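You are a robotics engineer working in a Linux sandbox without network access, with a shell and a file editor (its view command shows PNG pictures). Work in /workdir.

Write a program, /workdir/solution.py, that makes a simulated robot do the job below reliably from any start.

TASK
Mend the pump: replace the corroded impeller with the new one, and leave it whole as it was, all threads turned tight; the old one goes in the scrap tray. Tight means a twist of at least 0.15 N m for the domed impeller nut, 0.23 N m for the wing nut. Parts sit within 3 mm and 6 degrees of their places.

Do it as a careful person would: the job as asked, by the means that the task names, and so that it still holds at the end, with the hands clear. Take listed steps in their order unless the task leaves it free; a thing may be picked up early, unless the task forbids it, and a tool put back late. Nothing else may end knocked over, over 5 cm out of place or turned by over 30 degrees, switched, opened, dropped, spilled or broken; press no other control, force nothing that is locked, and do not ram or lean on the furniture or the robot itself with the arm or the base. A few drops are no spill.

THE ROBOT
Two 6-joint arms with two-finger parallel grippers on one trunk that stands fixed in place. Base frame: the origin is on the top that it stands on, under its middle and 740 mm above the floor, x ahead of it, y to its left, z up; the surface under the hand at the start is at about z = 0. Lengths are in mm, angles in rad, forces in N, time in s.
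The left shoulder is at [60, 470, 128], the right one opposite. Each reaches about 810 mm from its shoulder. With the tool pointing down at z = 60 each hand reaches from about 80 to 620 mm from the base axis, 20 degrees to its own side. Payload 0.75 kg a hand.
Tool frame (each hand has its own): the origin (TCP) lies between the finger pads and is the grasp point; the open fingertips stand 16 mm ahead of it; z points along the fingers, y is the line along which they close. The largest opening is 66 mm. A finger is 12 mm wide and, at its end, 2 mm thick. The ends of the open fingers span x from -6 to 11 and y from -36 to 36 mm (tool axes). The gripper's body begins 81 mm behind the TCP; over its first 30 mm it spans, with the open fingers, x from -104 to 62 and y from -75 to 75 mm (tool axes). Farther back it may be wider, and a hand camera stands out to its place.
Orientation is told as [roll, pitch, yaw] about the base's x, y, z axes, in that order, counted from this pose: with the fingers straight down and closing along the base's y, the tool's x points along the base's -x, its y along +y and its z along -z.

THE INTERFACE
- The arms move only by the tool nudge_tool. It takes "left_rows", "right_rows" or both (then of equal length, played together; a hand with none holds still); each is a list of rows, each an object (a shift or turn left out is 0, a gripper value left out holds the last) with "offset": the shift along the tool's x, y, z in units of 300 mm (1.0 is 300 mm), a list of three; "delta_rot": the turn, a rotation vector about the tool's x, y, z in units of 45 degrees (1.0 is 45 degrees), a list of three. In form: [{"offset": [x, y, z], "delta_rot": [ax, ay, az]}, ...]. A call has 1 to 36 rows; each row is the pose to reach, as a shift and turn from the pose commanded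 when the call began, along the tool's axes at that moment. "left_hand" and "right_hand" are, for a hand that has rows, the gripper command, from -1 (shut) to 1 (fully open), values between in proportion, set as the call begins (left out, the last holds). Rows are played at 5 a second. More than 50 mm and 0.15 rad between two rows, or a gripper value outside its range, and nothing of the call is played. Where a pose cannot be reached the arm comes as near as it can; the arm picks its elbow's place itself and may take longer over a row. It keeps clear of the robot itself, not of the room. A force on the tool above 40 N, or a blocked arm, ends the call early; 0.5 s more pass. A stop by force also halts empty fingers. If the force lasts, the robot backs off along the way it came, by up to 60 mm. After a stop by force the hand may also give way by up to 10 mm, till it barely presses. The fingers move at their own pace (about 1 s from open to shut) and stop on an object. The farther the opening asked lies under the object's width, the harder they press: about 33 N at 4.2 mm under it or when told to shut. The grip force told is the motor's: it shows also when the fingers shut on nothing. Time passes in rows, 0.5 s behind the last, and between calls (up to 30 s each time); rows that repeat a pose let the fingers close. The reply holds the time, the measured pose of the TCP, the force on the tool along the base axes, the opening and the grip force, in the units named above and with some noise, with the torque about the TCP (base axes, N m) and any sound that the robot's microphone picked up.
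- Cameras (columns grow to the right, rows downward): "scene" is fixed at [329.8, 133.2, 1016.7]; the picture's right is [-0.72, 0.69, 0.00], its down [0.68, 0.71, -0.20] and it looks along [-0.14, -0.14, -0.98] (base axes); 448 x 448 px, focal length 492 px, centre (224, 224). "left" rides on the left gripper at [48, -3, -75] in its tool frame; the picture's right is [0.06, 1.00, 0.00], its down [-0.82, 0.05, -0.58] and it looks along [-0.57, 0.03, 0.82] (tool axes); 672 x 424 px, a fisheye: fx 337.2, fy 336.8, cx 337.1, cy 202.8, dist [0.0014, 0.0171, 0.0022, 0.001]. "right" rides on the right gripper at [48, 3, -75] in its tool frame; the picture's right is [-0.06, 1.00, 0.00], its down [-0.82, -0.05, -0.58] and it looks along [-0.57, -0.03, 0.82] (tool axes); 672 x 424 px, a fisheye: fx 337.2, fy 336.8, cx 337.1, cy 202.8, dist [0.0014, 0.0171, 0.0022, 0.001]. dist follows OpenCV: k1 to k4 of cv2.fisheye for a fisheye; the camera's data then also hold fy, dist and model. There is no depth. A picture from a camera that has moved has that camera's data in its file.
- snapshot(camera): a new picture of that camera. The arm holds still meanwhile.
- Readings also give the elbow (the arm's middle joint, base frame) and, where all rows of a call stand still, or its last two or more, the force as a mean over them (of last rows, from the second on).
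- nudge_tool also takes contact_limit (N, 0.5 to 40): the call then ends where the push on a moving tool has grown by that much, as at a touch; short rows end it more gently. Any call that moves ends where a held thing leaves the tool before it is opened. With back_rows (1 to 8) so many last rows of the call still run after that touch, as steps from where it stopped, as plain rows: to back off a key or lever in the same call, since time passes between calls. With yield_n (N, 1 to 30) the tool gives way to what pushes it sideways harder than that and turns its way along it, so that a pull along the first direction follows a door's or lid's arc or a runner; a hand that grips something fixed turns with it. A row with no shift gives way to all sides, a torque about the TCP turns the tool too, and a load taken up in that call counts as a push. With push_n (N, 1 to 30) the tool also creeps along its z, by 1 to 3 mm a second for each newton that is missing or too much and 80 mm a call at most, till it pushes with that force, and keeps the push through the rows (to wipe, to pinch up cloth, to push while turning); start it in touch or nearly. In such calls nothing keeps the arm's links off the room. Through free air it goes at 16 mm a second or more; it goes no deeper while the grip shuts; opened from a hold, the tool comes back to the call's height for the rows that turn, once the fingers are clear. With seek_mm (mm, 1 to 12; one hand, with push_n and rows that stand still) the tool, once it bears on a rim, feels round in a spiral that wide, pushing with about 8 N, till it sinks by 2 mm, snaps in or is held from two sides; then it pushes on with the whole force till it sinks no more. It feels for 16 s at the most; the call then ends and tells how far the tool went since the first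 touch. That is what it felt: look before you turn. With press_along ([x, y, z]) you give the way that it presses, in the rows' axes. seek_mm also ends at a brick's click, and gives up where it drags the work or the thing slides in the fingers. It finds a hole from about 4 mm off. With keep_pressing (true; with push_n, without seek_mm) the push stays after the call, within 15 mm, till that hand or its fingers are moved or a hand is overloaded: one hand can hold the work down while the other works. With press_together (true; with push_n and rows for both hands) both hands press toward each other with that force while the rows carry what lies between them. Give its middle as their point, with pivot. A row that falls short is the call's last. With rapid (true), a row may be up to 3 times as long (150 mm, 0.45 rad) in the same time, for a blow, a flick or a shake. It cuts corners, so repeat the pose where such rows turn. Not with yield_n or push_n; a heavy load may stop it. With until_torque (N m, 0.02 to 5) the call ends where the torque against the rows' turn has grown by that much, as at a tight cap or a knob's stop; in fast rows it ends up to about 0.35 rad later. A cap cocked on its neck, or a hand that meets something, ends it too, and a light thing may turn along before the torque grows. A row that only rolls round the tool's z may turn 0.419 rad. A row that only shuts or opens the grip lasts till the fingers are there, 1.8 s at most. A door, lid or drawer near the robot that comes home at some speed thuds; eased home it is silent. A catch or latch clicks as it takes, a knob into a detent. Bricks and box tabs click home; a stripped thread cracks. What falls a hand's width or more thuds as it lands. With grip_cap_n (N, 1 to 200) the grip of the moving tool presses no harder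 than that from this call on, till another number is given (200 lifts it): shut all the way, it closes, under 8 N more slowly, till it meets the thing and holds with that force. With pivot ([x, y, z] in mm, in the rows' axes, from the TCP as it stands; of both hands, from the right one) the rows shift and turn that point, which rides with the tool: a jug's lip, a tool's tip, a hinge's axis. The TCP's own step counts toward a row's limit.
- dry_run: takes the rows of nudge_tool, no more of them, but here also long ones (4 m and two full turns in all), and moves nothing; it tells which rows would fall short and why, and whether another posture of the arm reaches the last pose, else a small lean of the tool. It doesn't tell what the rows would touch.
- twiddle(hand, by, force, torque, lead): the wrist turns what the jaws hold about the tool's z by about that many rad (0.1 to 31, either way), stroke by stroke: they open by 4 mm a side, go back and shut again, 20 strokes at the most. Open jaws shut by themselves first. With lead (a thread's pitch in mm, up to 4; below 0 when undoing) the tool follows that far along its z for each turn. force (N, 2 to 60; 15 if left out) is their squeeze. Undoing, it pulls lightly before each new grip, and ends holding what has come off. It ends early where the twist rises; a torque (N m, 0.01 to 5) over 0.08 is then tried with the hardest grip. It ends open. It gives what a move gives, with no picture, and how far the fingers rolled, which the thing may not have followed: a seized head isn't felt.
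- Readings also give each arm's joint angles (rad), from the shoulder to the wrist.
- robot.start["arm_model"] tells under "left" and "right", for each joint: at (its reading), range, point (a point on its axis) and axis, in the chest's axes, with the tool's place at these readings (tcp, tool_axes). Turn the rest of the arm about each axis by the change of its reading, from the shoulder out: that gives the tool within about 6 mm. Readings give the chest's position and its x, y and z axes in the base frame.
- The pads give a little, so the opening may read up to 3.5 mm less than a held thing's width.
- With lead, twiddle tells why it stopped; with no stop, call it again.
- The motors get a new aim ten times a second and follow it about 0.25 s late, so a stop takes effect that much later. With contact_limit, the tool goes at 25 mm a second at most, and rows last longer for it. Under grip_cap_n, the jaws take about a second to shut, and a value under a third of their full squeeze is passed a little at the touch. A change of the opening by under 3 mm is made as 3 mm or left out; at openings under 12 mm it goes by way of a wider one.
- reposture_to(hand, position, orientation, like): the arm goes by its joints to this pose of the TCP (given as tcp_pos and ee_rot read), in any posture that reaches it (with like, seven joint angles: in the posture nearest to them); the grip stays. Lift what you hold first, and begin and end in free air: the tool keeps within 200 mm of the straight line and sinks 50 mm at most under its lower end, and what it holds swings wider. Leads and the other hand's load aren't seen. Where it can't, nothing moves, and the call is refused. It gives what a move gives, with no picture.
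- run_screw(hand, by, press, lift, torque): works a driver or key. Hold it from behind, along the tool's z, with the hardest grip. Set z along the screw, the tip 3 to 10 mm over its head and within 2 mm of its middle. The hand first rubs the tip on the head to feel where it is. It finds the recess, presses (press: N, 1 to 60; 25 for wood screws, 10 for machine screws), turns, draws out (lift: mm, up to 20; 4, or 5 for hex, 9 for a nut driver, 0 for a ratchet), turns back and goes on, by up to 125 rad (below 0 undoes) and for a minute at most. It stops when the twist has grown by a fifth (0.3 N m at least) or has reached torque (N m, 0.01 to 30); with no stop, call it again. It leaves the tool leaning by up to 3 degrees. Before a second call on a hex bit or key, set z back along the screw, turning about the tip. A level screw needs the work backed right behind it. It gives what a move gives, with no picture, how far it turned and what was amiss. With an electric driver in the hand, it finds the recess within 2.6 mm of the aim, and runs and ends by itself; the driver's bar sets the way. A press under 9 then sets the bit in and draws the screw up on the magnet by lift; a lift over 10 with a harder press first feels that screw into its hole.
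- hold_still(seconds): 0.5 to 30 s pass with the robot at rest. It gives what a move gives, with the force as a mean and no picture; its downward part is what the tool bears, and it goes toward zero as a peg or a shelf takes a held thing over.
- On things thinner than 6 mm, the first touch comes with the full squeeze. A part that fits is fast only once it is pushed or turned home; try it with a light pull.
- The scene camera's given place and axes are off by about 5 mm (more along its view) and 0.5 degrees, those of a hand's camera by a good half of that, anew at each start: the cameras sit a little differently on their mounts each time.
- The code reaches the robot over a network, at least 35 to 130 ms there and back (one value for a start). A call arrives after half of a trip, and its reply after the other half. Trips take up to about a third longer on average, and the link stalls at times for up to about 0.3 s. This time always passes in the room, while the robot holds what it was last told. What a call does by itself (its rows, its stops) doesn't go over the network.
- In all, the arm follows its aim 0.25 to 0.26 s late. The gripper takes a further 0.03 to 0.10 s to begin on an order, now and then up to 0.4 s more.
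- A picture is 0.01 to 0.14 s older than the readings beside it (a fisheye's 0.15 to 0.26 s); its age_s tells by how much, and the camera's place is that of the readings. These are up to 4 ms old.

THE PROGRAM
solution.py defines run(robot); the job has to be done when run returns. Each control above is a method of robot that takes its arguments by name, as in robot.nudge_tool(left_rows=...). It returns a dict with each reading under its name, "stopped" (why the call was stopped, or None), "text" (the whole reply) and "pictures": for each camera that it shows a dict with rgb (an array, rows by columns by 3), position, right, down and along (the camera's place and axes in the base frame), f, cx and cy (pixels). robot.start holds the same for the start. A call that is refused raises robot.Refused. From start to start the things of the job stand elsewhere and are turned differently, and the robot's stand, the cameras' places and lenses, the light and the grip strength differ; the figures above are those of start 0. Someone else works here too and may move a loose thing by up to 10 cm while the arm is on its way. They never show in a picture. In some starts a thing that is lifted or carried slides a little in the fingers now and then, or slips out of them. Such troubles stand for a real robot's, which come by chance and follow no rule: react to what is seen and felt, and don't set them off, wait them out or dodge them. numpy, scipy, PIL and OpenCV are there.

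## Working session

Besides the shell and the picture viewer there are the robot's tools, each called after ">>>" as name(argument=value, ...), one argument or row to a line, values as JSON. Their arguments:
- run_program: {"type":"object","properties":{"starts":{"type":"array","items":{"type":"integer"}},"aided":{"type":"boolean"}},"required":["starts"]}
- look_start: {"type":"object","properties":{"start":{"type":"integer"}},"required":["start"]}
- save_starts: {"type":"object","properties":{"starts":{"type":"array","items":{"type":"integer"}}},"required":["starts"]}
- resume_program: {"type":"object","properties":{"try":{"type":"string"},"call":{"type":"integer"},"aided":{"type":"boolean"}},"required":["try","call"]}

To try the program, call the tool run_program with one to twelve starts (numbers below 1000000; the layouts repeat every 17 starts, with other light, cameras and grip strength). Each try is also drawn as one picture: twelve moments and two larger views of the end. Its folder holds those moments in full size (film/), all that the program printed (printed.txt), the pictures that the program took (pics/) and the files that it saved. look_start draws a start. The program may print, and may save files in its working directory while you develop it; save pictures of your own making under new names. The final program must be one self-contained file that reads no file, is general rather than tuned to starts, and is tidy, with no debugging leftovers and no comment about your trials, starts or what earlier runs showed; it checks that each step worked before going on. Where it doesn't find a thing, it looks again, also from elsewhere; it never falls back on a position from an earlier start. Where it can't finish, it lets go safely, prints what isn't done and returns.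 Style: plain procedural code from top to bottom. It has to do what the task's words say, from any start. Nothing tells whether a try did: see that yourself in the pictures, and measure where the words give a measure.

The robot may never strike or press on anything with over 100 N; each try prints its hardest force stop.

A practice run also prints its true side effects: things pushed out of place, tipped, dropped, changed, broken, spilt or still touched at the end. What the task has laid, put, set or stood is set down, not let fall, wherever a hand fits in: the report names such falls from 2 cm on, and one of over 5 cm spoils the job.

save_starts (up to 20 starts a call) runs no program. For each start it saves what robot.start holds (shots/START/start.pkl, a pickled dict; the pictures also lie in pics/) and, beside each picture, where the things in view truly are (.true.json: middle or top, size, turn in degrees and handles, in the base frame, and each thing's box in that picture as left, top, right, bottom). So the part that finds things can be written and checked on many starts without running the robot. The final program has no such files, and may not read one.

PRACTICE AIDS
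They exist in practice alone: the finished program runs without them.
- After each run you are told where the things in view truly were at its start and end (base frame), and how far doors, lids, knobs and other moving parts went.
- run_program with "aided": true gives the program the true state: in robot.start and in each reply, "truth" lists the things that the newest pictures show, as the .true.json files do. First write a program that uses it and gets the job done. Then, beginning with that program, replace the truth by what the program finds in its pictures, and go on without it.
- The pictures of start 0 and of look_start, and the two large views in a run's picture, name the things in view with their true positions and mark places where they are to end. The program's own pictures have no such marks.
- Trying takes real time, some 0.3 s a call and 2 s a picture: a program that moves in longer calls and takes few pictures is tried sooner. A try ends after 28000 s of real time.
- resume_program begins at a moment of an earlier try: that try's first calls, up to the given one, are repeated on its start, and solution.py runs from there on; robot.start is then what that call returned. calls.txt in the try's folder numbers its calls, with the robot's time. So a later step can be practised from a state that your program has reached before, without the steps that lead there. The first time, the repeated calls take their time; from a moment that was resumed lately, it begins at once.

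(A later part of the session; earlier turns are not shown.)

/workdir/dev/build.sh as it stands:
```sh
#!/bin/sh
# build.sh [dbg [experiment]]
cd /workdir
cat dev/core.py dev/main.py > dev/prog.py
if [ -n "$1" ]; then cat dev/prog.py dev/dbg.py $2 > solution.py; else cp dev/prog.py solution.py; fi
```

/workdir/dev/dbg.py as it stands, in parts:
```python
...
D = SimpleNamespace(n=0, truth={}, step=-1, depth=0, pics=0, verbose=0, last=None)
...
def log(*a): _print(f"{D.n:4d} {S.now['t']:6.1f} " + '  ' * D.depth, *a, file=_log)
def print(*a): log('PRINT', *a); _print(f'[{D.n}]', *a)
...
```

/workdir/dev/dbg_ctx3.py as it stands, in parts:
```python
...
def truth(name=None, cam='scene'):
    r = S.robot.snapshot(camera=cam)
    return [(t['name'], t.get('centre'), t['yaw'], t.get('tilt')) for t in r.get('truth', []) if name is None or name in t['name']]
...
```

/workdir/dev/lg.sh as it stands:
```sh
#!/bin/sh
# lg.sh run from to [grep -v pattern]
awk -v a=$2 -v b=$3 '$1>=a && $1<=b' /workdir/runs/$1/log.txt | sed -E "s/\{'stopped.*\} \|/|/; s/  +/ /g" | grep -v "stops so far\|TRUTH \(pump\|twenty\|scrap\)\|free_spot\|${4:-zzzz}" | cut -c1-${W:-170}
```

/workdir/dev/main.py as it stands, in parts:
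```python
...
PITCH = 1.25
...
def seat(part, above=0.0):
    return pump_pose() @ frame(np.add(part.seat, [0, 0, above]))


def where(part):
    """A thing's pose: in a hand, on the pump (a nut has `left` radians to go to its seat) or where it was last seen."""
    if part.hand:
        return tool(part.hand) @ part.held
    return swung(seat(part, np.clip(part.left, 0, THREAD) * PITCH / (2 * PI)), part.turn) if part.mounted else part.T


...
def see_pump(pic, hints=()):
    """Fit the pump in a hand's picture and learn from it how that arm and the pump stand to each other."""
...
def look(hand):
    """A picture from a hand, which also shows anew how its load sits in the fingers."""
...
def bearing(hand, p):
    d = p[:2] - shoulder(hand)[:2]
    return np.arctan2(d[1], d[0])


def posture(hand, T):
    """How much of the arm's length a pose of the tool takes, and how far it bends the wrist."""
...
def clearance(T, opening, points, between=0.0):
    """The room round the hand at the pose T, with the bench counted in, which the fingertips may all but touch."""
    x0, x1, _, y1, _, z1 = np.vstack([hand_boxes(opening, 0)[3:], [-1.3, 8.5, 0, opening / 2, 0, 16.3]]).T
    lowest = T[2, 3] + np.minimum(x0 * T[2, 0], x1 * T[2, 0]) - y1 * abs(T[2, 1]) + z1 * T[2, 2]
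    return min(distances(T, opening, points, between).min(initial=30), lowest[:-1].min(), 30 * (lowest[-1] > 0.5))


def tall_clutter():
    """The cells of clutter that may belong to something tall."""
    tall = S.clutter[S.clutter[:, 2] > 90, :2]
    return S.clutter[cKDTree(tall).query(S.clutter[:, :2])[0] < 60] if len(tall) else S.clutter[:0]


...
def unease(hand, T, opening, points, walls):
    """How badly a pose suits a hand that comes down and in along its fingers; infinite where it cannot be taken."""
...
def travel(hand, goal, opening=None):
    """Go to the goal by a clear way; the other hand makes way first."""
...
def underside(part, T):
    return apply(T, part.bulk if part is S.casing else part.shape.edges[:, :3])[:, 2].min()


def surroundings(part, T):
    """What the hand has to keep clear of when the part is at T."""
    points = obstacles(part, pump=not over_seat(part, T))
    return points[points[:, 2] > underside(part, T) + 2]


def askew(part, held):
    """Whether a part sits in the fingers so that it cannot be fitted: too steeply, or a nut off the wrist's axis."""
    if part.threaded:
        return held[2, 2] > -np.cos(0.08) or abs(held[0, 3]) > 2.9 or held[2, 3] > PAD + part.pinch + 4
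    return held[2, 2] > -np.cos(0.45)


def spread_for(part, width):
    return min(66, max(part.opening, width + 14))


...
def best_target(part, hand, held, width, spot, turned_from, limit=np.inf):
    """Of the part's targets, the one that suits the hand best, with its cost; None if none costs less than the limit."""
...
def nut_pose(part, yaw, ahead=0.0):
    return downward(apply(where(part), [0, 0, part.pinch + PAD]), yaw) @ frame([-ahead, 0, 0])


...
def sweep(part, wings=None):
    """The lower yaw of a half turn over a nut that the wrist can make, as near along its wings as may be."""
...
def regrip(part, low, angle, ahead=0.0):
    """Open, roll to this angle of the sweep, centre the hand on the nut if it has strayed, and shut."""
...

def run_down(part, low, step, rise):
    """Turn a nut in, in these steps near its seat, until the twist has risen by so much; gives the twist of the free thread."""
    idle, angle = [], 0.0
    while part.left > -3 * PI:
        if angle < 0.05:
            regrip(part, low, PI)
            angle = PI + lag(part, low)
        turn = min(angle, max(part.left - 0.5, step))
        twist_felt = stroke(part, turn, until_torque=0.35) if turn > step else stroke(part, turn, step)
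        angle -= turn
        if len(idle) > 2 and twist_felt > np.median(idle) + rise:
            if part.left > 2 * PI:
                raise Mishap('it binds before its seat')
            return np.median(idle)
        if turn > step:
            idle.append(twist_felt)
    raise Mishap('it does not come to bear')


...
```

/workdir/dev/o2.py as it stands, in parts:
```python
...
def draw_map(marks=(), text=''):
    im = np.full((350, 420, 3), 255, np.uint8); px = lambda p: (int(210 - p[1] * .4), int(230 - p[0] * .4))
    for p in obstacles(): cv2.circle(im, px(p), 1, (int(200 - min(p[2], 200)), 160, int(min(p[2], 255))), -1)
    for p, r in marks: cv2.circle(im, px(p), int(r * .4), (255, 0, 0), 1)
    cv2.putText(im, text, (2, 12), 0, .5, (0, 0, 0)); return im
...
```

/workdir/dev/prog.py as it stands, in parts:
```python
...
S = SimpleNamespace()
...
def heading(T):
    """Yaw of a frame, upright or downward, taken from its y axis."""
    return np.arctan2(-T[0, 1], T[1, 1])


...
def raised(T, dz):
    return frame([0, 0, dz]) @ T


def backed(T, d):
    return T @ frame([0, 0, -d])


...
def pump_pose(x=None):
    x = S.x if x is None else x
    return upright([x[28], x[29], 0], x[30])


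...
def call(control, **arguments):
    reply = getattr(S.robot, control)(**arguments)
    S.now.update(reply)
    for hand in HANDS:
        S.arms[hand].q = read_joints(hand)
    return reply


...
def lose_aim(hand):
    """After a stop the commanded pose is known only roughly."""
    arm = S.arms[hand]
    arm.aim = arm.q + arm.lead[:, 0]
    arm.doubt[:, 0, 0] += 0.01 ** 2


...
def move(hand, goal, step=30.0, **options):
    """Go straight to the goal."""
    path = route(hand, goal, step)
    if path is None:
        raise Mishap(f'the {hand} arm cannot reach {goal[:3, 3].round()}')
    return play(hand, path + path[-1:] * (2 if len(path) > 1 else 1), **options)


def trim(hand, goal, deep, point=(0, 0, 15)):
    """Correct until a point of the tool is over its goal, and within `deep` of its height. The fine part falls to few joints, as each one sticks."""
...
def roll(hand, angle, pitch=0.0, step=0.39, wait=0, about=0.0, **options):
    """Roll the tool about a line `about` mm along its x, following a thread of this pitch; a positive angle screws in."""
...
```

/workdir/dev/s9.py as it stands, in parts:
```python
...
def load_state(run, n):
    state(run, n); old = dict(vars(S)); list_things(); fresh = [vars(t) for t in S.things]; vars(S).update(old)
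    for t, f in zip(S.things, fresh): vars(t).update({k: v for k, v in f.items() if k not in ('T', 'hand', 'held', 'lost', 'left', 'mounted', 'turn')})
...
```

```bash
cd /workdir/dev; for k in 3 16 21 22 25; do echo "== $k"; awk '/> run_down/{f=1} /==== step/{f=0} f' ../runs/034_start$k/log.txt | grep "stroke\|run_down\|tighten" | sed -E 's/.*(run_down .*|tighten_dome.*)/\n\1/; s/.*stroke [a-z ]+ ([0-9.]+)( [0-9.]+)? => ([-0-9.]+) left ([-0-9.]+)pi.* w ([0-9.]+) g ([0-9.]+).*/\1:\3(\4,g\6)/' | tr '\n' ' ' | sed 's/run_down/\nrun_down/g; s/tighten/\ntighten/g'; echo; done
```

```text
== 3
 
run_down domed nut 3.67 0.40 0.12 3.14:0.06(10.00,g33.3) 3.14:0.03(9.00,g32.9) 3.14:0.03(8.00,g32.8) 3.14:0.04(7.00,g32.9) 3.14:0.05(6.00,g32.4) 3.14:0.03(5.00,g32.9) 3.14:0.06(4.00,g33.0) 3.14:0.05(3.00,g32.6) 3.14:0.06(2.00,g32.8) 3.14:0.04(1.00,g33.0) 2.64:-0.01(0.16,g33.0) 0.40:0.12(0.03,g33.1) 0.10:0.15(-0.00,g33.0) 0.40:0.24(-0.13,g33.1)  
tighten_dome domed nut 3.67 0.04 0.50:0.21(-0.29,g32.5) 0.50:0.20(-0.45,g33.0) 0.50:0.19(-0.60,g32.6) 0.50:0.20(-0.76,g33.3) 0.50:0.20(-0.92,g32.9) 0.50:0.19(-1.08,g33.2) 0.50:0.20(-1.24,g32.3) 0.50:0.16(-1.40,g33.0) 0.50:0.20(-1.56,g33.1) 0.50:0.17(-1.72,g33.1)  
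run_down wing nut 3.67 0.12 0.36 3.16:0.03(10.00,g33.3) 3.15:0.05(8.99,g33.1) 3.15:0.05(7.99,g33.4) 3.16:0.03(6.99,g33.0) 3.15:0.05(5.98,g32.8) 3.14:0.03(4.98,g33.3) 3.15:0.03(3.98,g33.2) 3.15:0.05(2.98,g32.4) 3.15:0.07(1.97,g33.1) 3.15:0.04(0.97,g33.0) 2.55:0.08(0.16,g32.9) 0.12:0.08(0.12,g32.6) 0.12:0.04(0.08,g32.7) 0.12:0.08(0.04,g32.8) 0.12:0.08(0.01,g33.1) 0.12:0.13(-0.03,g33.1) 0.12:0.19(-0.07,g32.8) 0.12:0.18(-0.11,g32.9) 0.12:0.18(-0.15,g32.9) 0.12:0.23(-0.18,g33.0) 0.12:0.15(-0.22,g33.4) 0.12:0.19(-0.26,g33.6) 0.12:0.25(-0.30,g32.8) 0.12:0.39(-0.34,g32.8) 0.12:0.52(-0.38,g33.3)  
run_down wing nut 3.14 0.12 0.36 3.15:0.08(10.00,g32.6) 3.15:0.03(9.00,g32.9) 3.15:0.08(7.99,g32.9) 3.15:0.09(6.99,g33.0) 3.15:0.05(5.99,g33.2) 3.15:0.00(4.98,g32.4) 3.15:0.10(3.98,g33.2) 3.15:0.08(2.98,g33.3) 3.14:0.05(1.98,g33.0) 3.16:0.03(0.97,g33.6) 2.55:0.08(0.16,g33.1) 0.12:0.02(0.12,g32.7) 0.12:0.03(0.08,g33.1) 0.12:0.06(0.04,g33.5) 0.12:0.10(0.01,g33.2) 0.12:0.17(-0.03,g32.4) 0.12:0.14(-0.07,g33.2) 0.12:0.18(-0.11,g32.8) 0.12:0.25(-0.15,g33.4) 0.12:0.22(-0.18,g32.9) 0.12:0.26(-0.22,g32.8) 0.12:0.42(-0.26,g32.7) 0.12:0.53(-0.30,g33.0) 
== 16
 
run_down domed nut 5.24 0.40 0.12 3.14:0.03(10.00,g32.8) 3.14:0.05(9.00,g33.6) 3.14:0.05(8.00,g32.7) 3.14:0.03(7.00,g32.9) 3.14:0.06(6.00,g32.9) 3.14:0.02(5.00,g32.6) 3.14:0.06(4.00,g33.2) 3.14:0.05(3.00,g32.8) 3.14:0.04(2.00,g33.0) 3.14:0.05(1.00,g32.8) 2.64:0.02(0.16,g33.6) 0.40:0.09(0.03,g32.4) 0.10:0.20(-0.00,g32.5)  
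tighten_dome domed nut 5.24 0.05 0.50:0.25(-0.16,g32.7) 0.50:0.17(-0.32,g33.1) 0.50:0.22(-0.48,g33.5) 0.50:0.22(-0.64,g33.4) 0.50:0.18(-0.80,g33.2) 0.50:0.21(-0.95,g32.7) 0.50:0.20(-1.11,g33.6) 0.50:0.22(-1.27,g33.5) 0.50:0.17(-1.43,g32.7) 0.50:0.21(-1.59,g33.2)  
run_down wing nut 5.50 0.12 0.36 3.15:0.06(10.00,g33.0) 3.15:0.05(8.99,g32.6) 3.15:0.06(7.99,g32.5) 3.15:0.05(6.99,g33.1) 3.15:0.05(5.98,g33.0) 3.16:0.05(4.98,g33.1) 3.15:0.06(3.97,g33.1) 3.15:0.03(2.97,g32.9) 3.16:0.06(1.97,g32.9) 3.15:0.04(0.96,g33.0) 2.52:0.07(0.16,g32.1) 0.12:0.06(0.12,g33.1) 0.12:0.07(0.08,g32.5) 0.12:0.08(0.04,g33.0) 0.12:0.05(0.01,g33.0) 0.12:0.10(-0.03,g32.9) 0.12:0.17(-0.07,g33.0) 0.12:0.21(-0.11,g32.9) 0.12:0.24(-0.15,g32.7) 0.12:0.15(-0.18,g32.7) 0.12:0.20(-0.22,g33.1) 0.12:0.18(-0.26,g33.0) 0.12:0.29(-0.30,g32.6) 0.12:0.36(-0.34,g33.2) 0.12:0.45(-0.38,g33.3)  
run_down wing nut 6.02 0.12 0.36 3.14:0.08(10.00,g32.6) 3.15:0.04(9.00,g33.0) 3.15:0.05(8.00,g32.3) 3.14:0.04(7.00,g33.3) 3.15:0.08(5.99,g33.1) 3.15:0.02(4.99,g32.6) 3.16:0.07(3.99,g33.3) 3.15:0.07(2.98,g33.3) 3.16:0.06(1.98,g32.9) 3.14:0.04(0.98,g32.8) 2.57:0.02(0.16,g32.9) 0.12:0.03(0.12,g33.0) 0.12:0.05(0.08,g32.8) 0.12:0.04(0.04,g32.8) 0.12:0.09(0.01,g32.9) 0.10:0.16(-0.03,g32.8) 0.12:0.25(-0.06,g32.9) 0.12:0.18(-0.10,g33.1) 0.12:0.21(-0.14,g32.7) 0.12:0.18(-0.18,g32.6) 0.12:0.17(-0.22,g33.3) 0.12:0.22(-0.25,g33.3) 0.12:0.31(-0.29,g33.0) 0.12:0.39(-0.33,g33.3) 0.12:0.52(-0.37,g32.3) 
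== 21
 
run_down domed nut 3.67 0.40 0.12 3.14:0.05(10.00,g33.2) 3.14:0.07(9.00,g32.9) 3.14:0.09(8.00,g33.0) 3.14:0.06(7.00,g32.7) 3.14:0.05(6.00,g33.1) 3.14:0.05(5.00,g33.3) 3.14:0.07(4.00,g33.2) 3.14:0.03(3.00,g31.8) 3.14:0.01(2.00,g33.1) 3.14:0.03(1.00,g33.4) 2.64:0.02(0.16,g32.7) 0.40:0.08(0.03,g32.7) 0.10:0.12(-0.00,g33.6) 0.40:0.23(-0.13,g32.7)  
tighten_dome domed nut 3.67 0.05 0.50:0.24(-0.29,g33.5) 0.50:0.20(-0.45,g32.8) 0.50:0.22(-0.60,g33.1) 0.50:0.25(-0.76,g32.8) 0.50:0.21(-0.92,g33.7) 0.50:0.19(-1.08,g33.6) 0.50:0.17(-1.24,g33.4) 0.50:0.20(-1.40,g33.3) 0.50:0.21(-1.56,g33.5) 0.50:0.18(-1.72,g33.0)  
run_down wing nut 3.93 0.12 0.36 3.16:0.10(10.00,g33.4) 3.15:-0.02(8.99,g32.6) 3.15:0.02(7.99,g32.7) 3.15:0.04(6.98,g33.3) 3.15:0.05(5.98,g32.9) 3.15:0.05(4.98,g32.3) 3.15:0.03(3.98,g33.0) 3.15:0.08(2.98,g32.8) 3.14:0.05(1.98,g33.5) 3.15:0.08(0.97,g33.0) 2.55:0.04(0.16,g32.9) 0.12:0.07(0.12,g33.3) 0.12:0.08(0.08,g32.8) 0.12:0.06(0.04,g33.3) 0.12:0.09(0.01,g32.6) 0.12:0.16(-0.03,g32.8) 0.12:0.16(-0.07,g33.1) 0.12:0.21(-0.11,g32.9) 0.12:0.25(-0.15,g32.8) 0.12:0.16(-0.18,g33.2) 0.12:0.19(-0.22,g33.3) 0.12:0.24(-0.26,g33.0) 0.12:0.27(-0.30,g33.3) 0.12:0.36(-0.34,g32.7) 0.12:0.51(-0.37,g33.0)  
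run_down wing nut 3.93 0.12 0.36 3.14:0.03(10.00,g33.1) 3.15:0.02(9.00,g33.0) 3.16:0.02(7.99,g33.2) 3.16:0.05(6.98,g33.2) 3.15:0.08(5.98,g33.0) 3.16:0.05(4.98,g33.0) 3.15:0.08(3.97,g33.3) 3.16:0.10(2.97,g32.5) 3.16:0.06(1.96,g33.0) 3.15:0.05(0.96,g33.1) 2.52:0.07(0.16,g33.0) 0.12:0.09(0.12,g33.1) 0.12:0.07(0.08,g32.9) 0.12:0.06(0.04,g33.0) 0.12:0.10(0.01,g33.2) 0.12:0.15(-0.03,g32.8) 0.12:0.20(-0.07,g32.5) 0.12:0.23(-0.11,g33.2) 0.12:0.21(-0.15,g32.9) 0.12:0.19(-0.18,g32.8) 0.12:0.17(-0.22,g32.7) 0.12:0.32(-0.26,g32.8) 0.12:0.43(-0.30,g33.2) 
== 22
 
run_down domed nut 3.67 0.40 0.12 3.14:0.10(10.00,g33.0) 3.14:0.02(9.00,g33.3) 3.14:0.05(8.00,g33.5) 3.14:0.08(7.00,g32.9) 3.14:0.02(6.00,g33.0) 3.14:0.04(5.00,g33.4) 3.14:0.04(4.00,g33.1) 3.14:0.04(3.00,g33.0) 3.14:0.04(2.00,g33.1) 3.14:0.05(1.00,g33.3) 2.64:0.04(0.16,g33.3) 0.40:0.06(0.03,g33.9) 0.10:0.11(-0.00,g33.1) 0.40:0.27(-0.13,g33.0)  
tighten_dome domed nut 3.67 0.04 0.50:0.26(-0.29,g32.7) 0.50:0.24(-0.45,g33.1) 0.50:0.23(-0.60,g32.7) 0.50:0.24(-0.76,g33.1)  
run_down wing nut 3.93 0.12 0.36 3.19:0.08(9.98,g33.2) 3.16:0.04(8.98,g33.1) 3.15:0.02(7.98,g32.8) 3.15:0.05(6.97,g33.4) 3.15:0.02(5.97,g32.7) 3.15:0.07(4.97,g32.7) 3.16:0.03(3.96,g33.4) 3.15:0.02(2.96,g33.0) 3.15:0.05(1.96,g33.1) 3.15:0.03(0.95,g32.7) 2.49:0.06(0.16,g32.8) 0.12:0.05(0.12,g33.6) 0.12:0.03(0.08,g32.9) 0.12:0.06(0.04,g33.2) 0.12:0.05(0.01,g33.0) 0.12:0.10(-0.03,g33.0) 0.06:0.14(-0.05,g33.6) 0.12:0.16(-0.09,g33.3) 0.12:0.22(-0.13,g33.2) 0.12:0.19(-0.17,g33.5) 0.12:0.17(-0.20,g33.3) 0.12:0.18(-0.24,g32.7) 0.12:0.21(-0.28,g32.9) 0.12:0.35(-0.32,g32.8) 0.12:0.42(-0.36,g33.7)  
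run_down wing nut 3.67 0.12 0.36 3.16:0.06(9.99,g33.3) 3.16:0.07(8.99,g32.7) 3.15:0.06(7.99,g33.3) 3.15:0.08(6.98,g32.8) 3.16:0.07(5.98,g32.8) 3.15:0.06(4.98,g33.0) 3.16:0.06(3.97,g33.7) 3.15:0.06(2.96,g33.0) 3.16:0.02(1.96,g33.1) 3.16:0.07(0.96,g32.9) 2.50:0.11(0.16,g33.3) 0.12:0.08(0.12,g33.3) 0.12:0.06(0.08,g33.0) 0.12:0.07(0.04,g33.3) 0.12:0.06(0.01,g33.4) 0.12:0.13(-0.03,g33.6) 0.06:0.16(-0.05,g33.4) 0.12:0.19(-0.09,g33.1) 0.12:0.22(-0.13,g33.2) 0.12:0.24(-0.16,g33.2) 0.12:0.21(-0.20,g32.9) 0.12:0.30(-0.24,g33.3) 0.12:0.41(-0.28,g33.1) 0.12:0.54(-0.32,g32.8) 
== 25
 
run_down domed nut 3.67 0.40 0.12 3.14:0.05(10.00,g32.3) 3.14:0.07(9.00,g32.9) 3.14:0.03(8.00,g33.3) 3.14:0.10(7.00,g33.1) 3.14:0.08(6.00,g32.8) 3.14:0.05(5.00,g33.1) 3.14:0.01(4.00,g33.0) 3.14:0.05(3.00,g32.9) 3.14:0.06(2.00,g32.8) 3.14:0.05(1.00,g33.1) 2.64:0.05(0.16,g33.2) 0.40:0.08(0.03,g33.0) 0.10:0.15(-0.00,g33.0) 0.40:0.24(-0.13,g32.6)  
tighten_dome domed nut 3.67 0.05 0.50:0.18(-0.29,g33.2) 0.50:0.18(-0.45,g33.3) 0.50:0.20(-0.60,g32.9) 0.50:0.19(-0.76,g33.3) 0.50:0.21(-0.92,g32.8) 0.50:0.16(-1.08,g33.3) 0.50:0.21(-1.24,g33.0) 0.50:0.19(-1.40,g32.7) 0.50:0.21(-1.56,g33.0) 0.50:0.20(-1.72,g32.9)  
run_down wing nut 3.67 0.12 0.36 3.17:0.08(9.99,g33.4) 3.16:0.06(8.99,g33.0) 3.15:0.06(7.98,g32.3) 3.15:0.02(6.98,g32.9) 3.15:0.05(5.98,g33.0) 3.16:0.06(4.97,g32.9) 3.15:0.04(3.97,g33.1) 3.15:0.05(2.97,g33.0) 3.15:0.02(1.96,g32.7) 3.15:0.07(0.96,g33.1) 2.51:0.06(0.16,g33.0) 0.12:0.09(0.12,g33.1) 0.12:0.06(0.08,g33.5) 0.12:0.03(0.04,g33.1) 0.12:0.08(0.01,g33.0) 0.12:0.12(-0.03,g32.7) 0.12:0.18(-0.07,g32.7) 0.12:0.24(-0.11,g32.7) 0.12:0.21(-0.15,g33.2) 0.12:0.16(-0.18,g32.7) 0.12:0.18(-0.22,g33.1) 0.12:0.23(-0.26,g32.8) 0.12:0.30(-0.30,g33.2) 0.12:0.41(-0.34,g33.3) 0.12:0.53(-0.38,g33.2)  
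run_down wing nut 3.14 0.12 0.36 3.13:0.06(10.00,g33.0) 3.16:0.01(9.00,g33.6) 3.15:0.08(7.99,g33.3) 3.15:0.06(6.99,g32.6) 3.16:0.06(5.99,g33.2) 3.15:0.03(4.98,g32.4) 3.15:0.06(3.98,g33.0) 3.16:0.05(2.97,g32.8) 3.14:0.05(1.97,g32.8) 3.15:0.01(0.97,g33.3) 2.55:0.03(0.16,g33.1) 0.12:0.07(0.12,g32.7) 0.12:0.06(0.08,g32.8) 0.12:0.05(0.04,g32.8) 0.12:0.05(0.01,g33.1) 0.12:0.15(-0.03,g32.9) 0.12:0.17(-0.07,g33.3) 0.12:0.24(-0.11,g32.8) 0.12:0.26(-0.15,g33.7) 0.12:0.19(-0.18,g33.2) 0.12:0.28(-0.22,g32.9) 0.12:0.37(-0.26,g33.1) 0.12:0.52(-0.30,g33.2) 
```

```bash
cd /workdir/dev; for k in 3 25 22 16 21; do echo "== $k"; awk '/> run_down domed/{f=1} /==== step/{f=0} f' ../runs/034_start$k/log.txt | grep "stroke\|TRUTH domed\|tighten" | tail -n +19 | sed -E 's/.*TRUTH domed[a-z ]* \(([-0-9.]+), ([-0-9.]+), ([-0-9.]+), ([-0-9.]+).*/[\4]/; s/.*stroke [a-z ]+ ([0-9.]+)( [0-9.]+)? => ([-0-9.]+) left.* yaw ([-0-9.]+) .*/\1:\3(y\4)/; s/.*tighten.*/TIGHTEN/' | tr '\n' ' '; echo; done; ls ../runs/034_start3; cat ../runs/034_start3/printed.txt | tail -20
```

```text
== 3
[123.0] [-56.0] 3.14:0.05(y-150.8) [-57.0] [124.0] 3.14:0.06(y-150.9) [123.0] [-56.0] 3.14:0.04(y-150.6) [-57.0] [152.0] 2.64:-0.01(y-121.6) [129.0] 0.40:0.12(y-144.7) [124.0] 0.10:0.15(y-150.6) [123.0] [113.0] 0.40:0.24(y7.5) TIGHTEN [112.0] 0.50:0.21(y-120.3) 0.50:0.20(y-121.7) [111.0] 0.50:0.19(y-122.0) 0.50:0.20(y-121.4) [110.0] 0.50:0.20(y-121.3) 0.50:0.19(y-121.7) 0.50:0.20(y-121.4) [109.0] 0.50:0.16(y-121.5) 0.50:0.20(y-121.7) 0.50:0.17(y-121.6) 
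== 25
3.14:0.01(y-150.5) [2.0] [-177.0] 3.14:0.05(y-150.8) [-178.0] [2.0] 3.14:0.06(y-151.0) [-178.0] 3.14:0.05(y-150.4) [31.0] 2.64:0.05(y-122.1) [8.0] 0.40:0.08(y-145.3) [2.0] 0.10:0.15(y-150.9) [-11.0] 0.40:0.24(y6.8) TIGHTEN [-12.0] 0.50:0.18(y-121.5) 0.50:0.18(y-121.6) [-13.0] 0.50:0.20(y-121.8) 0.50:0.19(y-120.6) 0.50:0.21(y-122.1) [-14.0] 0.50:0.16(y-121.7) 0.50:0.21(y-121.9) 0.50:0.19(y-121.5) [-15.0] 0.50:0.21(y-120.3) 0.50:0.20(y-121.9) 
== 22
3.14:0.04(y-150.6) [27.0] [-152.0] 3.14:0.04(y-150.5) [-153.0] [27.0] 3.14:0.04(y-151.3) [-153.0] 3.14:0.05(y-150.6) [56.0] 2.64:0.04(y-121.2) [33.0] 0.40:0.06(y-144.1) [27.0] 0.10:0.11(y-150.0) [15.0] 0.40:0.27(y6.7) TIGHTEN [14.0] 0.50:0.26(y-121.0) 0.50:0.24(y-121.7) [13.0] 0.50:0.23(y-122.0) 0.50:0.24(y-121.7) [12.0] 
== 16
[152.0] 3.14:0.06(y-60.6) [151.0] [-28.0] 3.14:0.05(y-60.5) [-30.0] [151.0] 3.14:0.04(y-60.4) [150.0] [149.0] [-30.0] 3.14:0.05(y-60.6) [-31.0] [179.0] 2.64:0.02(y-31.6) [156.0] 0.40:0.09(y-54.2) [150.0] 0.10:0.20(y-60.3) TIGHTEN [144.0] 0.50:0.25(y-31.4) [143.0] 0.50:0.17(y-31.3) 0.50:0.22(y-32.3) [142.0] 0.50:0.22(y-30.5) 0.50:0.18(y-31.4) 0.50:0.21(y-32.2) [141.0] 0.50:0.20(y-31.4) 0.50:0.22(y-31.7) [140.0] 0.50:0.17(y-32.4) 0.50:0.21(y-32.0) 
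== 21
[-114.0] 3.14:0.03(y-150.5) [66.0] 3.14:0.01(y-151.1) [-114.0] 3.14:0.03(y-150.2) [95.0] 2.64:0.02(y-121.3) [72.0] 0.40:0.08(y-144.3) [66.0] 0.10:0.12(y-150.0) [53.0] 0.40:0.23(y7.0) TIGHTEN [52.0] 0.50:0.24(y-121.4) 0.50:0.20(y-121.5) [51.0] 0.50:0.22(y-121.9) 0.50:0.25(y-120.3) [50.0] 0.50:0.21(y-121.3) 0.50:0.19(y-121.8) 0.50:0.17(y-121.8) [49.0] 0.50:0.20(y-122.0) 0.50:0.21(y-121.3) [48.0] 0.50:0.18(y-122.4) 
calls.txt
film
film.png
fits.pkl
log.txt
pics
pics.pkl
printed.txt
replies.pkl
solution.py
states.pkl
[426] The domed nut slips in the fingers and may not be tight enough.
[625] The pump is mended.
end t 1185.3 calls 625 cpu 49
```

```bash
cd /workdir/dev; for k in 3 25 22 16 21; do echo "== $k"; awk '/> unscrew domed/{f=1} /==== step/{f=0} f' ../runs/034_start$k/log.txt | grep "stroke\|TRUTH domed\|tighten" | head -16 | sed -E 's/.*TRUTH domed[a-z ]* \(([-0-9.]+), ([-0-9.]+), ([-0-9.]+), ([-0-9.]+).*/[\4]/; s/.*stroke [a-z ]+ ([-0-9.]+)( [0-9.]+)? => ([-0-9.]+) left.* yaw ([-0-9.]+) .*/\1:\3(y\4)/; s/.*tighten.*/TIGHTEN/' | tr '\n' ' '; grep -m2 "TRUTH domed" ../runs/034_start$k/log.txt;  echo; done
```

```text
== 3
[-62.0] -0.50:0.02(y-136.2) [-61.0] [-33.0] -0.50:0.05(y-135.9) [146.0] -3.14:0.06(y14.5) [147.0] [-34.0] -3.14:0.04(y16.1) [146.0] -3.14:-0.02(y15.4) [-34.0] -3.14:-0.00(y15.8) [146.0] -3.14:0.07(y15.9)    0    0.0        TRUTH domed impeller nut (160.0, 70.0, 136.0, -90.0, 0)
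 199  421.5          TRUTH domed impeller nut (160.0, 70.0, 137.0, -62.0, 0)

== 25
[-62.0] -0.50:0.04(y-136.6) [-34.0] -0.50:0.05(y-136.6) [-33.0] [146.0] -3.14:0.02(y13.8) [-35.0] -3.14:0.05(y15.2) [145.0] -3.14:0.03(y15.7) [-36.0] -3.14:0.02(y15.3) [-35.0] [144.0] -3.14:0.03(y15.5)    0    0.0        TRUTH domed impeller nut (160.0, 70.0, 136.0, -90.0, 0)
 200  414.4          TRUTH domed impeller nut (160.0, 70.0, 137.0, -62.0, 0)

== 22
[-62.0] -0.50:0.05(y-136.5) [-33.0] -0.50:0.07(y-135.7) [146.0] -3.14:0.03(y14.8) [147.0] [-34.0] -3.14:0.05(y15.8) [-33.0] [146.0] -3.14:0.03(y15.7) [-35.0] -3.14:0.06(y15.4) [145.0] -3.14:0.04(y15.4)    0    0.0        TRUTH domed impeller nut (160.0, 70.0, 136.0, -90.0, 0)
 227  447.2          TRUTH domed impeller nut (160.0, 70.0, 137.0, -62.0, 0)

== 16
[118.0] -0.50:0.04(y-31.8) [146.0] -0.50:0.08(y-30.4) [-34.0] -3.14:0.04(y119.2) [146.0] -3.14:0.02(y120.4) [-35.0] -3.14:0.03(y119.4) [-36.0] [144.0] -3.14:0.04(y121.0) [-36.0] -3.14:-0.00(y121.3) [-35.0]    0    0.0        TRUTH domed impeller nut (90.0, -70.0, 136.0, 90.0, 0)
 226  444.3          TRUTH domed impeller nut (90.0, -70.0, 137.0, 118.0, 0)

== 21
[-62.0] -0.50:0.08(y-136.3) [-33.0] -0.50:0.06(y-135.7) [146.0] -3.14:0.05(y14.7) [147.0] [-34.0] -3.14:0.02(y15.9) [-33.0] [147.0] -3.14:0.05(y15.9) [-33.0] -3.14:0.05(y15.6) [147.0] -3.14:0.01(y15.8)    0    0.0        TRUTH domed impeller nut (160.0, 70.0, 136.0, -90.0, 0)
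 200  394.9          TRUTH domed impeller nut (160.0, 70.0, 137.0, -62.0, 0)
```

```bash
cd /workdir/dev; grep "==== step" ../runs/034_start25/log.txt; cat > x22.py <<'EOF'
RESUME = ('034_start25', 195, 4)
def prepare():
    part, hand = S.dome, S.main
    yaw = lambda: D.truth['domed impeller nut'][-1][3]
    def note_truth_all(r):
        return next(t['yaw'] for t in r['truth'] if t['name'].startswith('domed'))
    travel(hand, raised(nut_pose(part, bearing(hand, seat(part)[:3, 3]) + 0.6), 45), part.opening)
    see_pump(look(hand)); low = sweep(part)
    travel(hand, raised(nut_pose(part, low + 1.5), 28)); see_pump(look(hand))
    move(hand, nut_pose(part, low + 1.5), 7); trim(hand, nut_pose(part, low + 1.5), 1.0)
    def curve(name, step, n, ahead=0.0, **k):
        regrip(part, low, 1.5, ahead); out = []
        for _ in range(n):
            r = roll(hand, step, PITCH, about=ahead, **k)
            out.append(f"{note_truth_all(r):.0f}:{r[hand + '_torque'][2] * np.sign(step):.2f}")
        log('CURVE', name, ' '.join(out))
    roll(hand, -0.1); out = [roll(hand, -0.03)[hand + '_torque'][2] for _ in range(6)]; log('CURVE air undo', out)
    roll(hand, 0.1); out = [roll(hand, 0.03)[hand + '_torque'][2] for _ in range(6)]; log('CURVE air do', out)
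    curve('first undo', -0.03, 20)
    curve('slow do', 0.03, 30)
    curve('undo', -0.03, 20)
    curve('fast do', 0.39, 2)
    for _ in range(4): curve('fast do', 0.39, 1)
    for _ in range(3): curve('fast do ahead', 0.39, 1, 2.5)
    for _ in range(3): curve('fast do behind', 0.39, 1, -2)
    for _ in range(3): curve('fast do long', 0.78, 1)
    curve('undo', -0.03, 22)
    r = call('twiddle', hand=hand, by=1.5, force=60, torque=0.3, lead=1.25); lose_aim(hand)
    log('CURVE twiddle', note_truth_all(r), r['text'][-300:])
    raise SystemExit
EOF
sed -i "s/195, 4/$(grep '==== step 4' ../runs/034_start25/log.txt | awk '{print $1}'), 4/" x22.py; head -1 x22.py; ./build.sh dbg dev/x22.py
```

```text
   0    0.0  ======== step 0 survey cpu 0
  23   69.0  ======== step 1 lay_aside wing nut cpu 14
  94  208.9  ======== step 2 lay_aside wing nut cpu 17
 165  357.0  ======== step 3 lay_aside casing cpu 20
 185  393.2  ======== step 4 lay_aside domed nut cpu 23
 261  532.6  ======== step 5 scrap corroded impeller cpu 26
 284  569.1  ======== step 6 push_on new impeller cpu 30
 322  626.7  ======== step 7 screw_on domed nut cpu 33
 436  818.8  ======== step 8 push_on casing cpu 36
 468  861.2  ======== step 9 screw_on wing nut cpu 38
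 559 1014.0  ======== step 10 screw_on wing nut cpu 42
 639 1166.6  ======== step 11 clear_away cpu 47
RESUME = ('034_start25', 185, 4)
```

>>> resume_program(
  try="034_start25",
  call=185,
  aided=true,
)

```text
start 25: the program ran to its end; ended at 602 s after 189 calls; force stops 0; side effects: none; picture: runs/035_start25/film.png
truly, at the start (base frame, mm): new impeller middle [190.0, -77.0, 10.0], turned 130.0 degrees; blue pump casing middle [172.0, 70.0, 125.0], turned -90.0 degrees; domed impeller nut middle [160.0, 70.0, 136.0], turned -90.0 degrees; wing nut middle [160.0, 128.0, 138.0], turned -90.0 degrees; wing nut middle [160.0, 12.0, 138.0], turned -90.0 degrees; corroded impeller middle [160.0, 70.0, 117.0], turned -90.0 degrees; scrap top [104.0, -259.0, 4.0], turned 108.0 degrees; pump leaflet middle [405.0, 79.0, 133.0], turned -109.0 degrees; scrap tray middle [104.0, -259.0, 16.0], turned 108.0 degrees; twenty tooth gear middle [400.0, 350.0, 10.0], turned -82.0 degrees
truly, at the end (base frame, mm): new impeller middle [190.0, -77.0, 10.0], turned 130.0 degrees; blue pump casing middle [91.0, 238.0, 29.0], turned -119.0 degrees; domed impeller nut middle [160.0, 70.0, 136.0], turned -99.0 degrees; wing nut middle [52.0, 126.0, 11.0], turned 119.0 degrees; wing nut middle [238.0, 215.0, 11.0], turned 60.0 degrees; corroded impeller middle [160.0, 70.0, 117.0], turned -90.0 degrees; scrap top [104.0, -259.0, 4.0], turned 108.0 degrees; pump leaflet middle [405.0, 79.0, 133.0], turned -109.0 degrees; scrap tray middle [104.0, -259.0, 16.0], turned 108.0 degrees; twenty tooth gear middle [400.0, 350.0, 10.0], turned -82.0 degrees
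end t 602.1 calls 374 cpu 2
```

```bash
cd /workdir/dev; grep -A1 "CURVE" ../runs/035_start25/log.txt | grep -v "TRUTH\|^--\|shut_on\|trim" | cut -c1-700; tail -12 ../runs/035_start25/log.txt | cut -c1-400
```

```text
 200  410.1  CURVE air undo [-0.01, 0.01, 0.0, -0.04, -0.04, -0.01]
 207  415.6  CURVE air do [0.03, 0.03, 0.04, 0.01, 0.03, 0.02]
 230  435.4  CURVE first undo -88:0.16 -87:0.17 -85:0.14 -83:0.14 -82:0.08 -80:0.11 -79:0.10 -76:0.06 -75:0.05 -73:0.07 -72:0.06 -70:0.04 -68:0.06 -66:0.06 -65:0.04 -63:0.03 -61:0.06 -59:0.01 -57:0.06 -56:0.04
 262  462.7  CURVE slow do -57:0.03 -58:0.05 -60:0.04 -62:0.08 -63:0.04 -65:0.08 -67:0.06 -69:0.04 -70:0.01 -72:0.09 -74:0.08 -75:0.07 -77:0.05 -79:0.12 -81:0.15 -82:0.12 -84:0.12 -86:0.17 -87:0.18 -89:0.19 -90:0.22 -92:0.22 -92:0.20 -93:0.22 -93:0.27 -94:0.20 -94:0.20 -94:0.21 -95:0.24 -95:0.25
 284  482.2  CURVE undo -94:0.22 -93:0.21 -92:0.16 -90:0.17 -88:0.15 -86:0.14 -84:0.11 -83:0.07 -81:0.09 -80:0.07 -78:0.05 -76:0.06 -74:0.09 -72:0.08 -71:0.06 -69:0.05 -67:0.07 -65:0.03 -64:0.04 -62:0.04
 288  487.6  CURVE fast do -84:0.14 -92:0.22
 292  493.0  CURVE fast do -94:0.23
 295  497.4  CURVE fast do -95:0.25
 301  504.7  CURVE fast do -96:0.24
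 305  510.1  CURVE fast do -96:0.26
 310  516.5  CURVE fast do ahead -96:0.24
 313  520.9  CURVE fast do ahead -97:0.21
 321  530.2  CURVE fast do ahead -97:0.21
 326  536.4  CURVE fast do behind -97:0.32
 333  544.5  CURVE fast do behind -99:0.39
 338  550.9  CURVE fast do behind -99:0.32
 342  556.2  CURVE fast do long -99:0.22
 345  561.1  CURVE fast do long -99:0.20
 348  565.9  CURVE fast do long -100:0.12
 373  588.0  CURVE undo -100:0.21 -99:0.21 -99:0.22 -99:0.20 -99:0.23 -98:0.14 -98:0.23 -98:0.27 -98:0.22 -97:0.25 -97:0.34 -95:0.24 -94:0.24 -92:0.18 -90:0.20 -89:0.17 -87:0.13 -85:0.14 -83:0.12 -82:0.12 -80:0.08 -78:0.08
 374  602.1  CURVE twiddle -99.0  0.0
right_joint angles: [0.244, -0.284, 0.0, 1.576, 0.028, 1.866, 0.22]
 373  587.2        TRUTH domed impeller nut (160.0, 70.0, 136.0, -78.0, 0)
 373  588.0  CURVE undo -100:0.21 -99:0.21 -99:0.22 -99:0.20 -99:0.23 -98:0.14 -98:0.23 -98:0.27 -98:0.22 -97:0.25 -97:0.34 -95:0.24 -94:0.24 -92:0.18 -90:0.20 -89:0.17 -87:0.13 -85:0.14 -83:0.12 -82:0.12 -80:0.08 -78:0.08
 374  588.0        TRUTH domed impeller nut (160.0, 70.0, 136.0, -99.0, 0)
 374  588.0        !! the twist at the wrist rose to the torque asked for ['fingers rolled: 0.681', 'strokes: 2', 'stopped: the twist at the wrist rose to the torque asked for']
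 374  602.1  CURVE twiddle -99.0  0.0
right_joint angles: [0.244, -0.284, 0.0, 1.576, 0.028, 1.866, 0.22]
right_elbow: [34.1, -477.0, 433.0]
chest position: [-0.0, 0.1, 128.0]
chest axes: [[1.0, 0.0, 0.0], [0.0, 1.0, 0.0], [0.0, 0.0, 1.0]]
fingers rolled: 0.681
strokes: 2
stopped: the twist at the wrist rose to the torque asked for
```

```bash
cd /workdir/dev
cat > /tmp/t1.py <<'EOF'
import sys; sys.path.insert(0,'/workdir/dev')
from s9 import *
load_state('034_start24', 547)
part = S.wings[1]; hand='left'
print(part.T, pump_pose()[:3,3], part.seat)
source = where(part); source = raised(source, -underside(part, source)); points = surroundings(part, source); walls = tall_clutter()
for h in part.holds:
    if not askew(part, inv(h.T)):
        T = source @ h.T; op = spread_for(part, h.width)
        out = backed(T, 50)
        print(np.degrees(heading(T)), np.degrees(bearing(hand, T[:3,3])), unease(hand, T, op, points, walls), [clearance(p, op, points, op-26) for p in (T, backed(T,12), backed(T,25), out, raised(out,45))], posture(hand,T), best_target(part, hand, inv(h.T), h.width, None, 0)[1])
cv2.imwrite('/tmp/m.png', draw_map([(part.T[:3,3], 42)]))
EOF
python /tmp/t1.py; W=200 ./lg.sh 034_start24 150 176 | grep -v TRUTH | tail -32
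```

```text
[[  0.57   0.82  -0.    49.71]
 [ -0.82   0.57  -0.   107.69]
 [ -0.     0.     1.    -0.37]
 [  0.     0.     0.     1.  ]] [165.67  67.57   0.  ] (-58.0, 0, 127)
-55.410969564834915 -91.62735070559087 inf [np.float64(0.0), np.float64(0.0), np.float64(7.0395329916813), np.float64(13.11107310029642), np.float64(30.0)] (np.float64(0.6167130039509543), np.float64(0.8974034416002519)) 0.527250987848256
124.58903043516509 -91.62735070559087 inf [np.float64(0.0), np.float64(0.0), np.float64(9.597049554050626), np.float64(11.878662248009974), np.float64(30.0)] (np.float64(0.6166110568914694), np.float64(0.8973120074817084)) 0.527250987848256
 153 327.6 - trim left [168.1 127.1 153.5] yaw -89.5 lean 0.0 1.00 => None | miss [ 0.6 0. -0.2 0.1 0.1 -0.4]
 154 329.1 - shut_on left 15.70 => None l [168.6 127.2 154. ] yaw -89.2 lean 0.4 q6 -0.39 F [-0.2, 0.0, -0.2] T [-0.01, -0.13, -0.01] w 15.8 g 33.1
 155 331.5 - stroke wing nut -3.16 => 0.04 left 13.04pi l [168.5 125.9 154.4] yaw 91.5 lean 0.5 q6 2.76 F [1.6, -1.7, -0.4] T [-0.02, -0.02, -0.04] w 15.7 g 32.9
 157 333.6 - comes_away left => False | l [169.1 125.4 156.1] yaw 91.9 lean 0.7 q6 2.77 F [-0.8, -0.1, -0.2] T [0.01, -0.01, 0.01] w 15.8 g 32.8
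 159 337.9 - trim left [168.1 127.1 153.5] yaw -89.5 lean 0.0 1.00 => None | miss [-0.2 -0.3 -0.3 -0.6 0.2 -0.2]
 160 339.4 - shut_on left 15.70 => None l [168.4 127.4 153.9] yaw -89.3 lean 0.6 q6 -0.40 F [0.8, -0.2, -0.7] T [0.05, 0.04, 0.02] w 15.8 g 33.2
 161 341.9 - stroke wing nut -3.15 => 0.01 left 14.05pi l [168.2 125. 154.3] yaw 90.6 lean 0.5 q6 2.75 F [0.7, -2.3, -0.4] T [-0.04, 0.02, -0.01] w 15.8 g 33.3
 162 343.2 - comes_away left => True | l [168.4 125.3 156.4] yaw 90.8 lean 0.4 q6 2.75 F [-0.1, -1.0, -1.1] T [-0.03, -0.03, -0.02] w 15.8 g 32.6
 164 344.9 fit WING_NUT pic164 score 0.40 n 156 [167.5 126. 146.1] yaw -89.6 lean 1.1 off [-1.1 -1.7 -0.1 0.6 0. 0.5]
 164 344.9 fit WING_NUT pic164 score 0.53 n 149 [169.2 125.1 148. ] yaw -88.2 lean 4.4 off 
 164 344.9 - target_now wing nut [ 50. 110. 0.] => [ 50.7 108.7 1.2] yaw -59.4 lean 8.6 
 164 344.9 > put_aside wing nut [left]
 164 344.9 - target_now wing nut [ 50. 110. 0.] => [ 50.7 108.7 1.2] yaw -59.4 lean 8.6 
 164 344.9 > hover wing nut [ 50.7 108.7 1.2] yaw -59.4 lean 8.6 60
 166 359.6 - travel left [ 50.5 111.1 78.4] yaw 119.0 lean 8.9 => None | l [ 51.1 111. 78.2] yaw 119.0 lean 9.0 q6 -2.69 F [0.7, -0.3, 0.5] T [-0.01, -0.01, 0.0] w 15.8 g 33.4
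 167 359.6 fit WING_NUT pic167 score 0.41 n 146 [ 51.9 108.4 60.9] yaw -61.1 lean 8.1 off [ 0.2 -0.4 -0.4 0.2 0.6 -1.7]
 167 359.6 fit WING_NUT pic167 score 0.43 n 154 [ 52.1 108.9 61.4] yaw -61.2 lean 5.3 off 
 167 359.6 > set_down wing nut [ 50.7 108.7 1.2] yaw -59.4 lean 8.6
 167 359.6 > hover wing nut [ 50.7 108.7 1.2] yaw -59.4 lean 8.6 14
 168 361.6 - travel left [ 50.5 111.1 32.4] yaw 119.0 lean 8.9 => None | l [ 52. 111.8 33. ] yaw 119.0 lean 9.0 q6 -2.69 F [-0.3, 0.4, 0.3] T [0.01, 0.02, 0.03] w 15.8 g 33.5
 169 361.6 fit WING_NUT pic169 score 0.39 n 147 [ 52.5 109.1 15.6] yaw -61.0 lean 8.2 off [ 0.3 -0.4 -0.2 -0. 0.4 -1.6]
 169 361.6 fit WING_NUT pic169 score 0.46 n 152 [ 53.3 108.3 17.1] yaw -59.0 lean 25.4 off 
 172 366.0 - press left 4.50 => None | l [ 52.5 105.6 18.6] yaw 119.7 lean 10.0 q6 -2.90 F [-0.4, 6.0, 11.1] T [0.13, -0.07, 0.02] w 15.8 g 32.8
 172 366.0 > release wing nut
 176 370.1 fit WING_NUT pic176 score 0.00 n 0 [219.5 209. 1.1] yaw 89.8 lean 0.0 off [ 0. 0. -0. -0. 0. 0.]
 176 370.1 fit IMPELLER pic176 score 0.00 n 0 [ 133. -149.7 -0.3] yaw 71.5 lean 0.0 off [-0. 0. 0. -0. -0. -0.]
 176 370.1 fit WING_NUT pic176 score 0.68 n 180 [ 49.7 107.9 -0.4] yaw -55.4 lean 0.9 off [-1.1 0.2 -2.9 0.6 0.8 4. ]
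 176 370.1 fit WING_NUT pic176 score 0.68 n 181 [ 49.7 107.8 -0.4] yaw 124.6 lean 0.9 off 
 176 370.1 - see_loose pic176 wing nut => True 
 176 370.1 ======== step 3 lay_aside casing cpu 25
 176 370.1 - plan casing left [ 70. 230. 0.] => [ns, 1.08] 
 176 370.1 > take casing left ns
```

```bash
cd /workdir/dev; grep -n "==== step\|PRINT" ../runs/034_start22/log.txt | cut -c1-200; grep -n "==== step\|PRINT" ../runs/034_start16/log.txt | cut -c1-200
```

```text
10:   0    0.0  ======== step 0 survey cpu 0
98:  27   84.5  ======== step 1 lay_aside wing nut cpu 17
212: 112  240.2  ======== step 2 lay_aside wing nut cpu 20
327: 189  389.4  ======== step 3 lay_aside casing cpu 22
362: 212  425.6  ======== step 4 lay_aside domed nut cpu 26
448: 285  562.3  ======== step 5 scrap corroded impeller cpu 28
482: 306  598.2  ======== step 6 push_on new impeller cpu 32
540: 335  636.0  ======== step 7 screw_on domed nut cpu 34
566: 350  659.7  PRINT Mishap: the domed nut has slid in the fingers.
576: 352  664.9  PRINT Mishap: the domed nut slipped out of the fingers.
693: 450  837.6  ======== step 8 push_on casing cpu 40
750: 484  883.3  ======== step 9 screw_on wing nut cpu 42
871: 583 1044.9  ======== step 10 screw_on wing nut cpu 46
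897: 596 1068.7  PRINT Mishap: the wing nut slipped out of the fingers.
1036: 682 1229.9  ======== step 11 clear_away cpu 58
1040: 686 1237.0  PRINT The pump is mended.
7:   0    0.0  ======== step 0 survey cpu 0
94:  23   73.6  ======== step 1 lay_aside wing nut cpu 18
198: 109  235.3  ======== step 2 lay_aside wing nut cpu 20
304: 188  385.4  ======== step 3 lay_aside casing cpu 23
340: 212  418.9  ======== step 4 lay_aside domed nut cpu 25
429: 286  564.1  ======== step 5 scrap corroded impeller cpu 27
455: 303  597.0  PRINT Mishap: the corroded impeller slipped out of the fingers.
502: 332  645.1  ======== step 6 push_on new impeller cpu 37
560: 365  693.0  ======== step 7 screw_on domed nut cpu 39
683: 474  884.7  ======== step 8 push_on casing cpu 42
733: 504  925.5  ======== step 9 screw_on wing nut cpu 44
858: 596 1086.4  ======== step 10 screw_on wing nut cpu 48
983: 682 1242.2  ======== step 11 clear_away cpu 52
987: 686 1251.0  PRINT The pump is mended.
```

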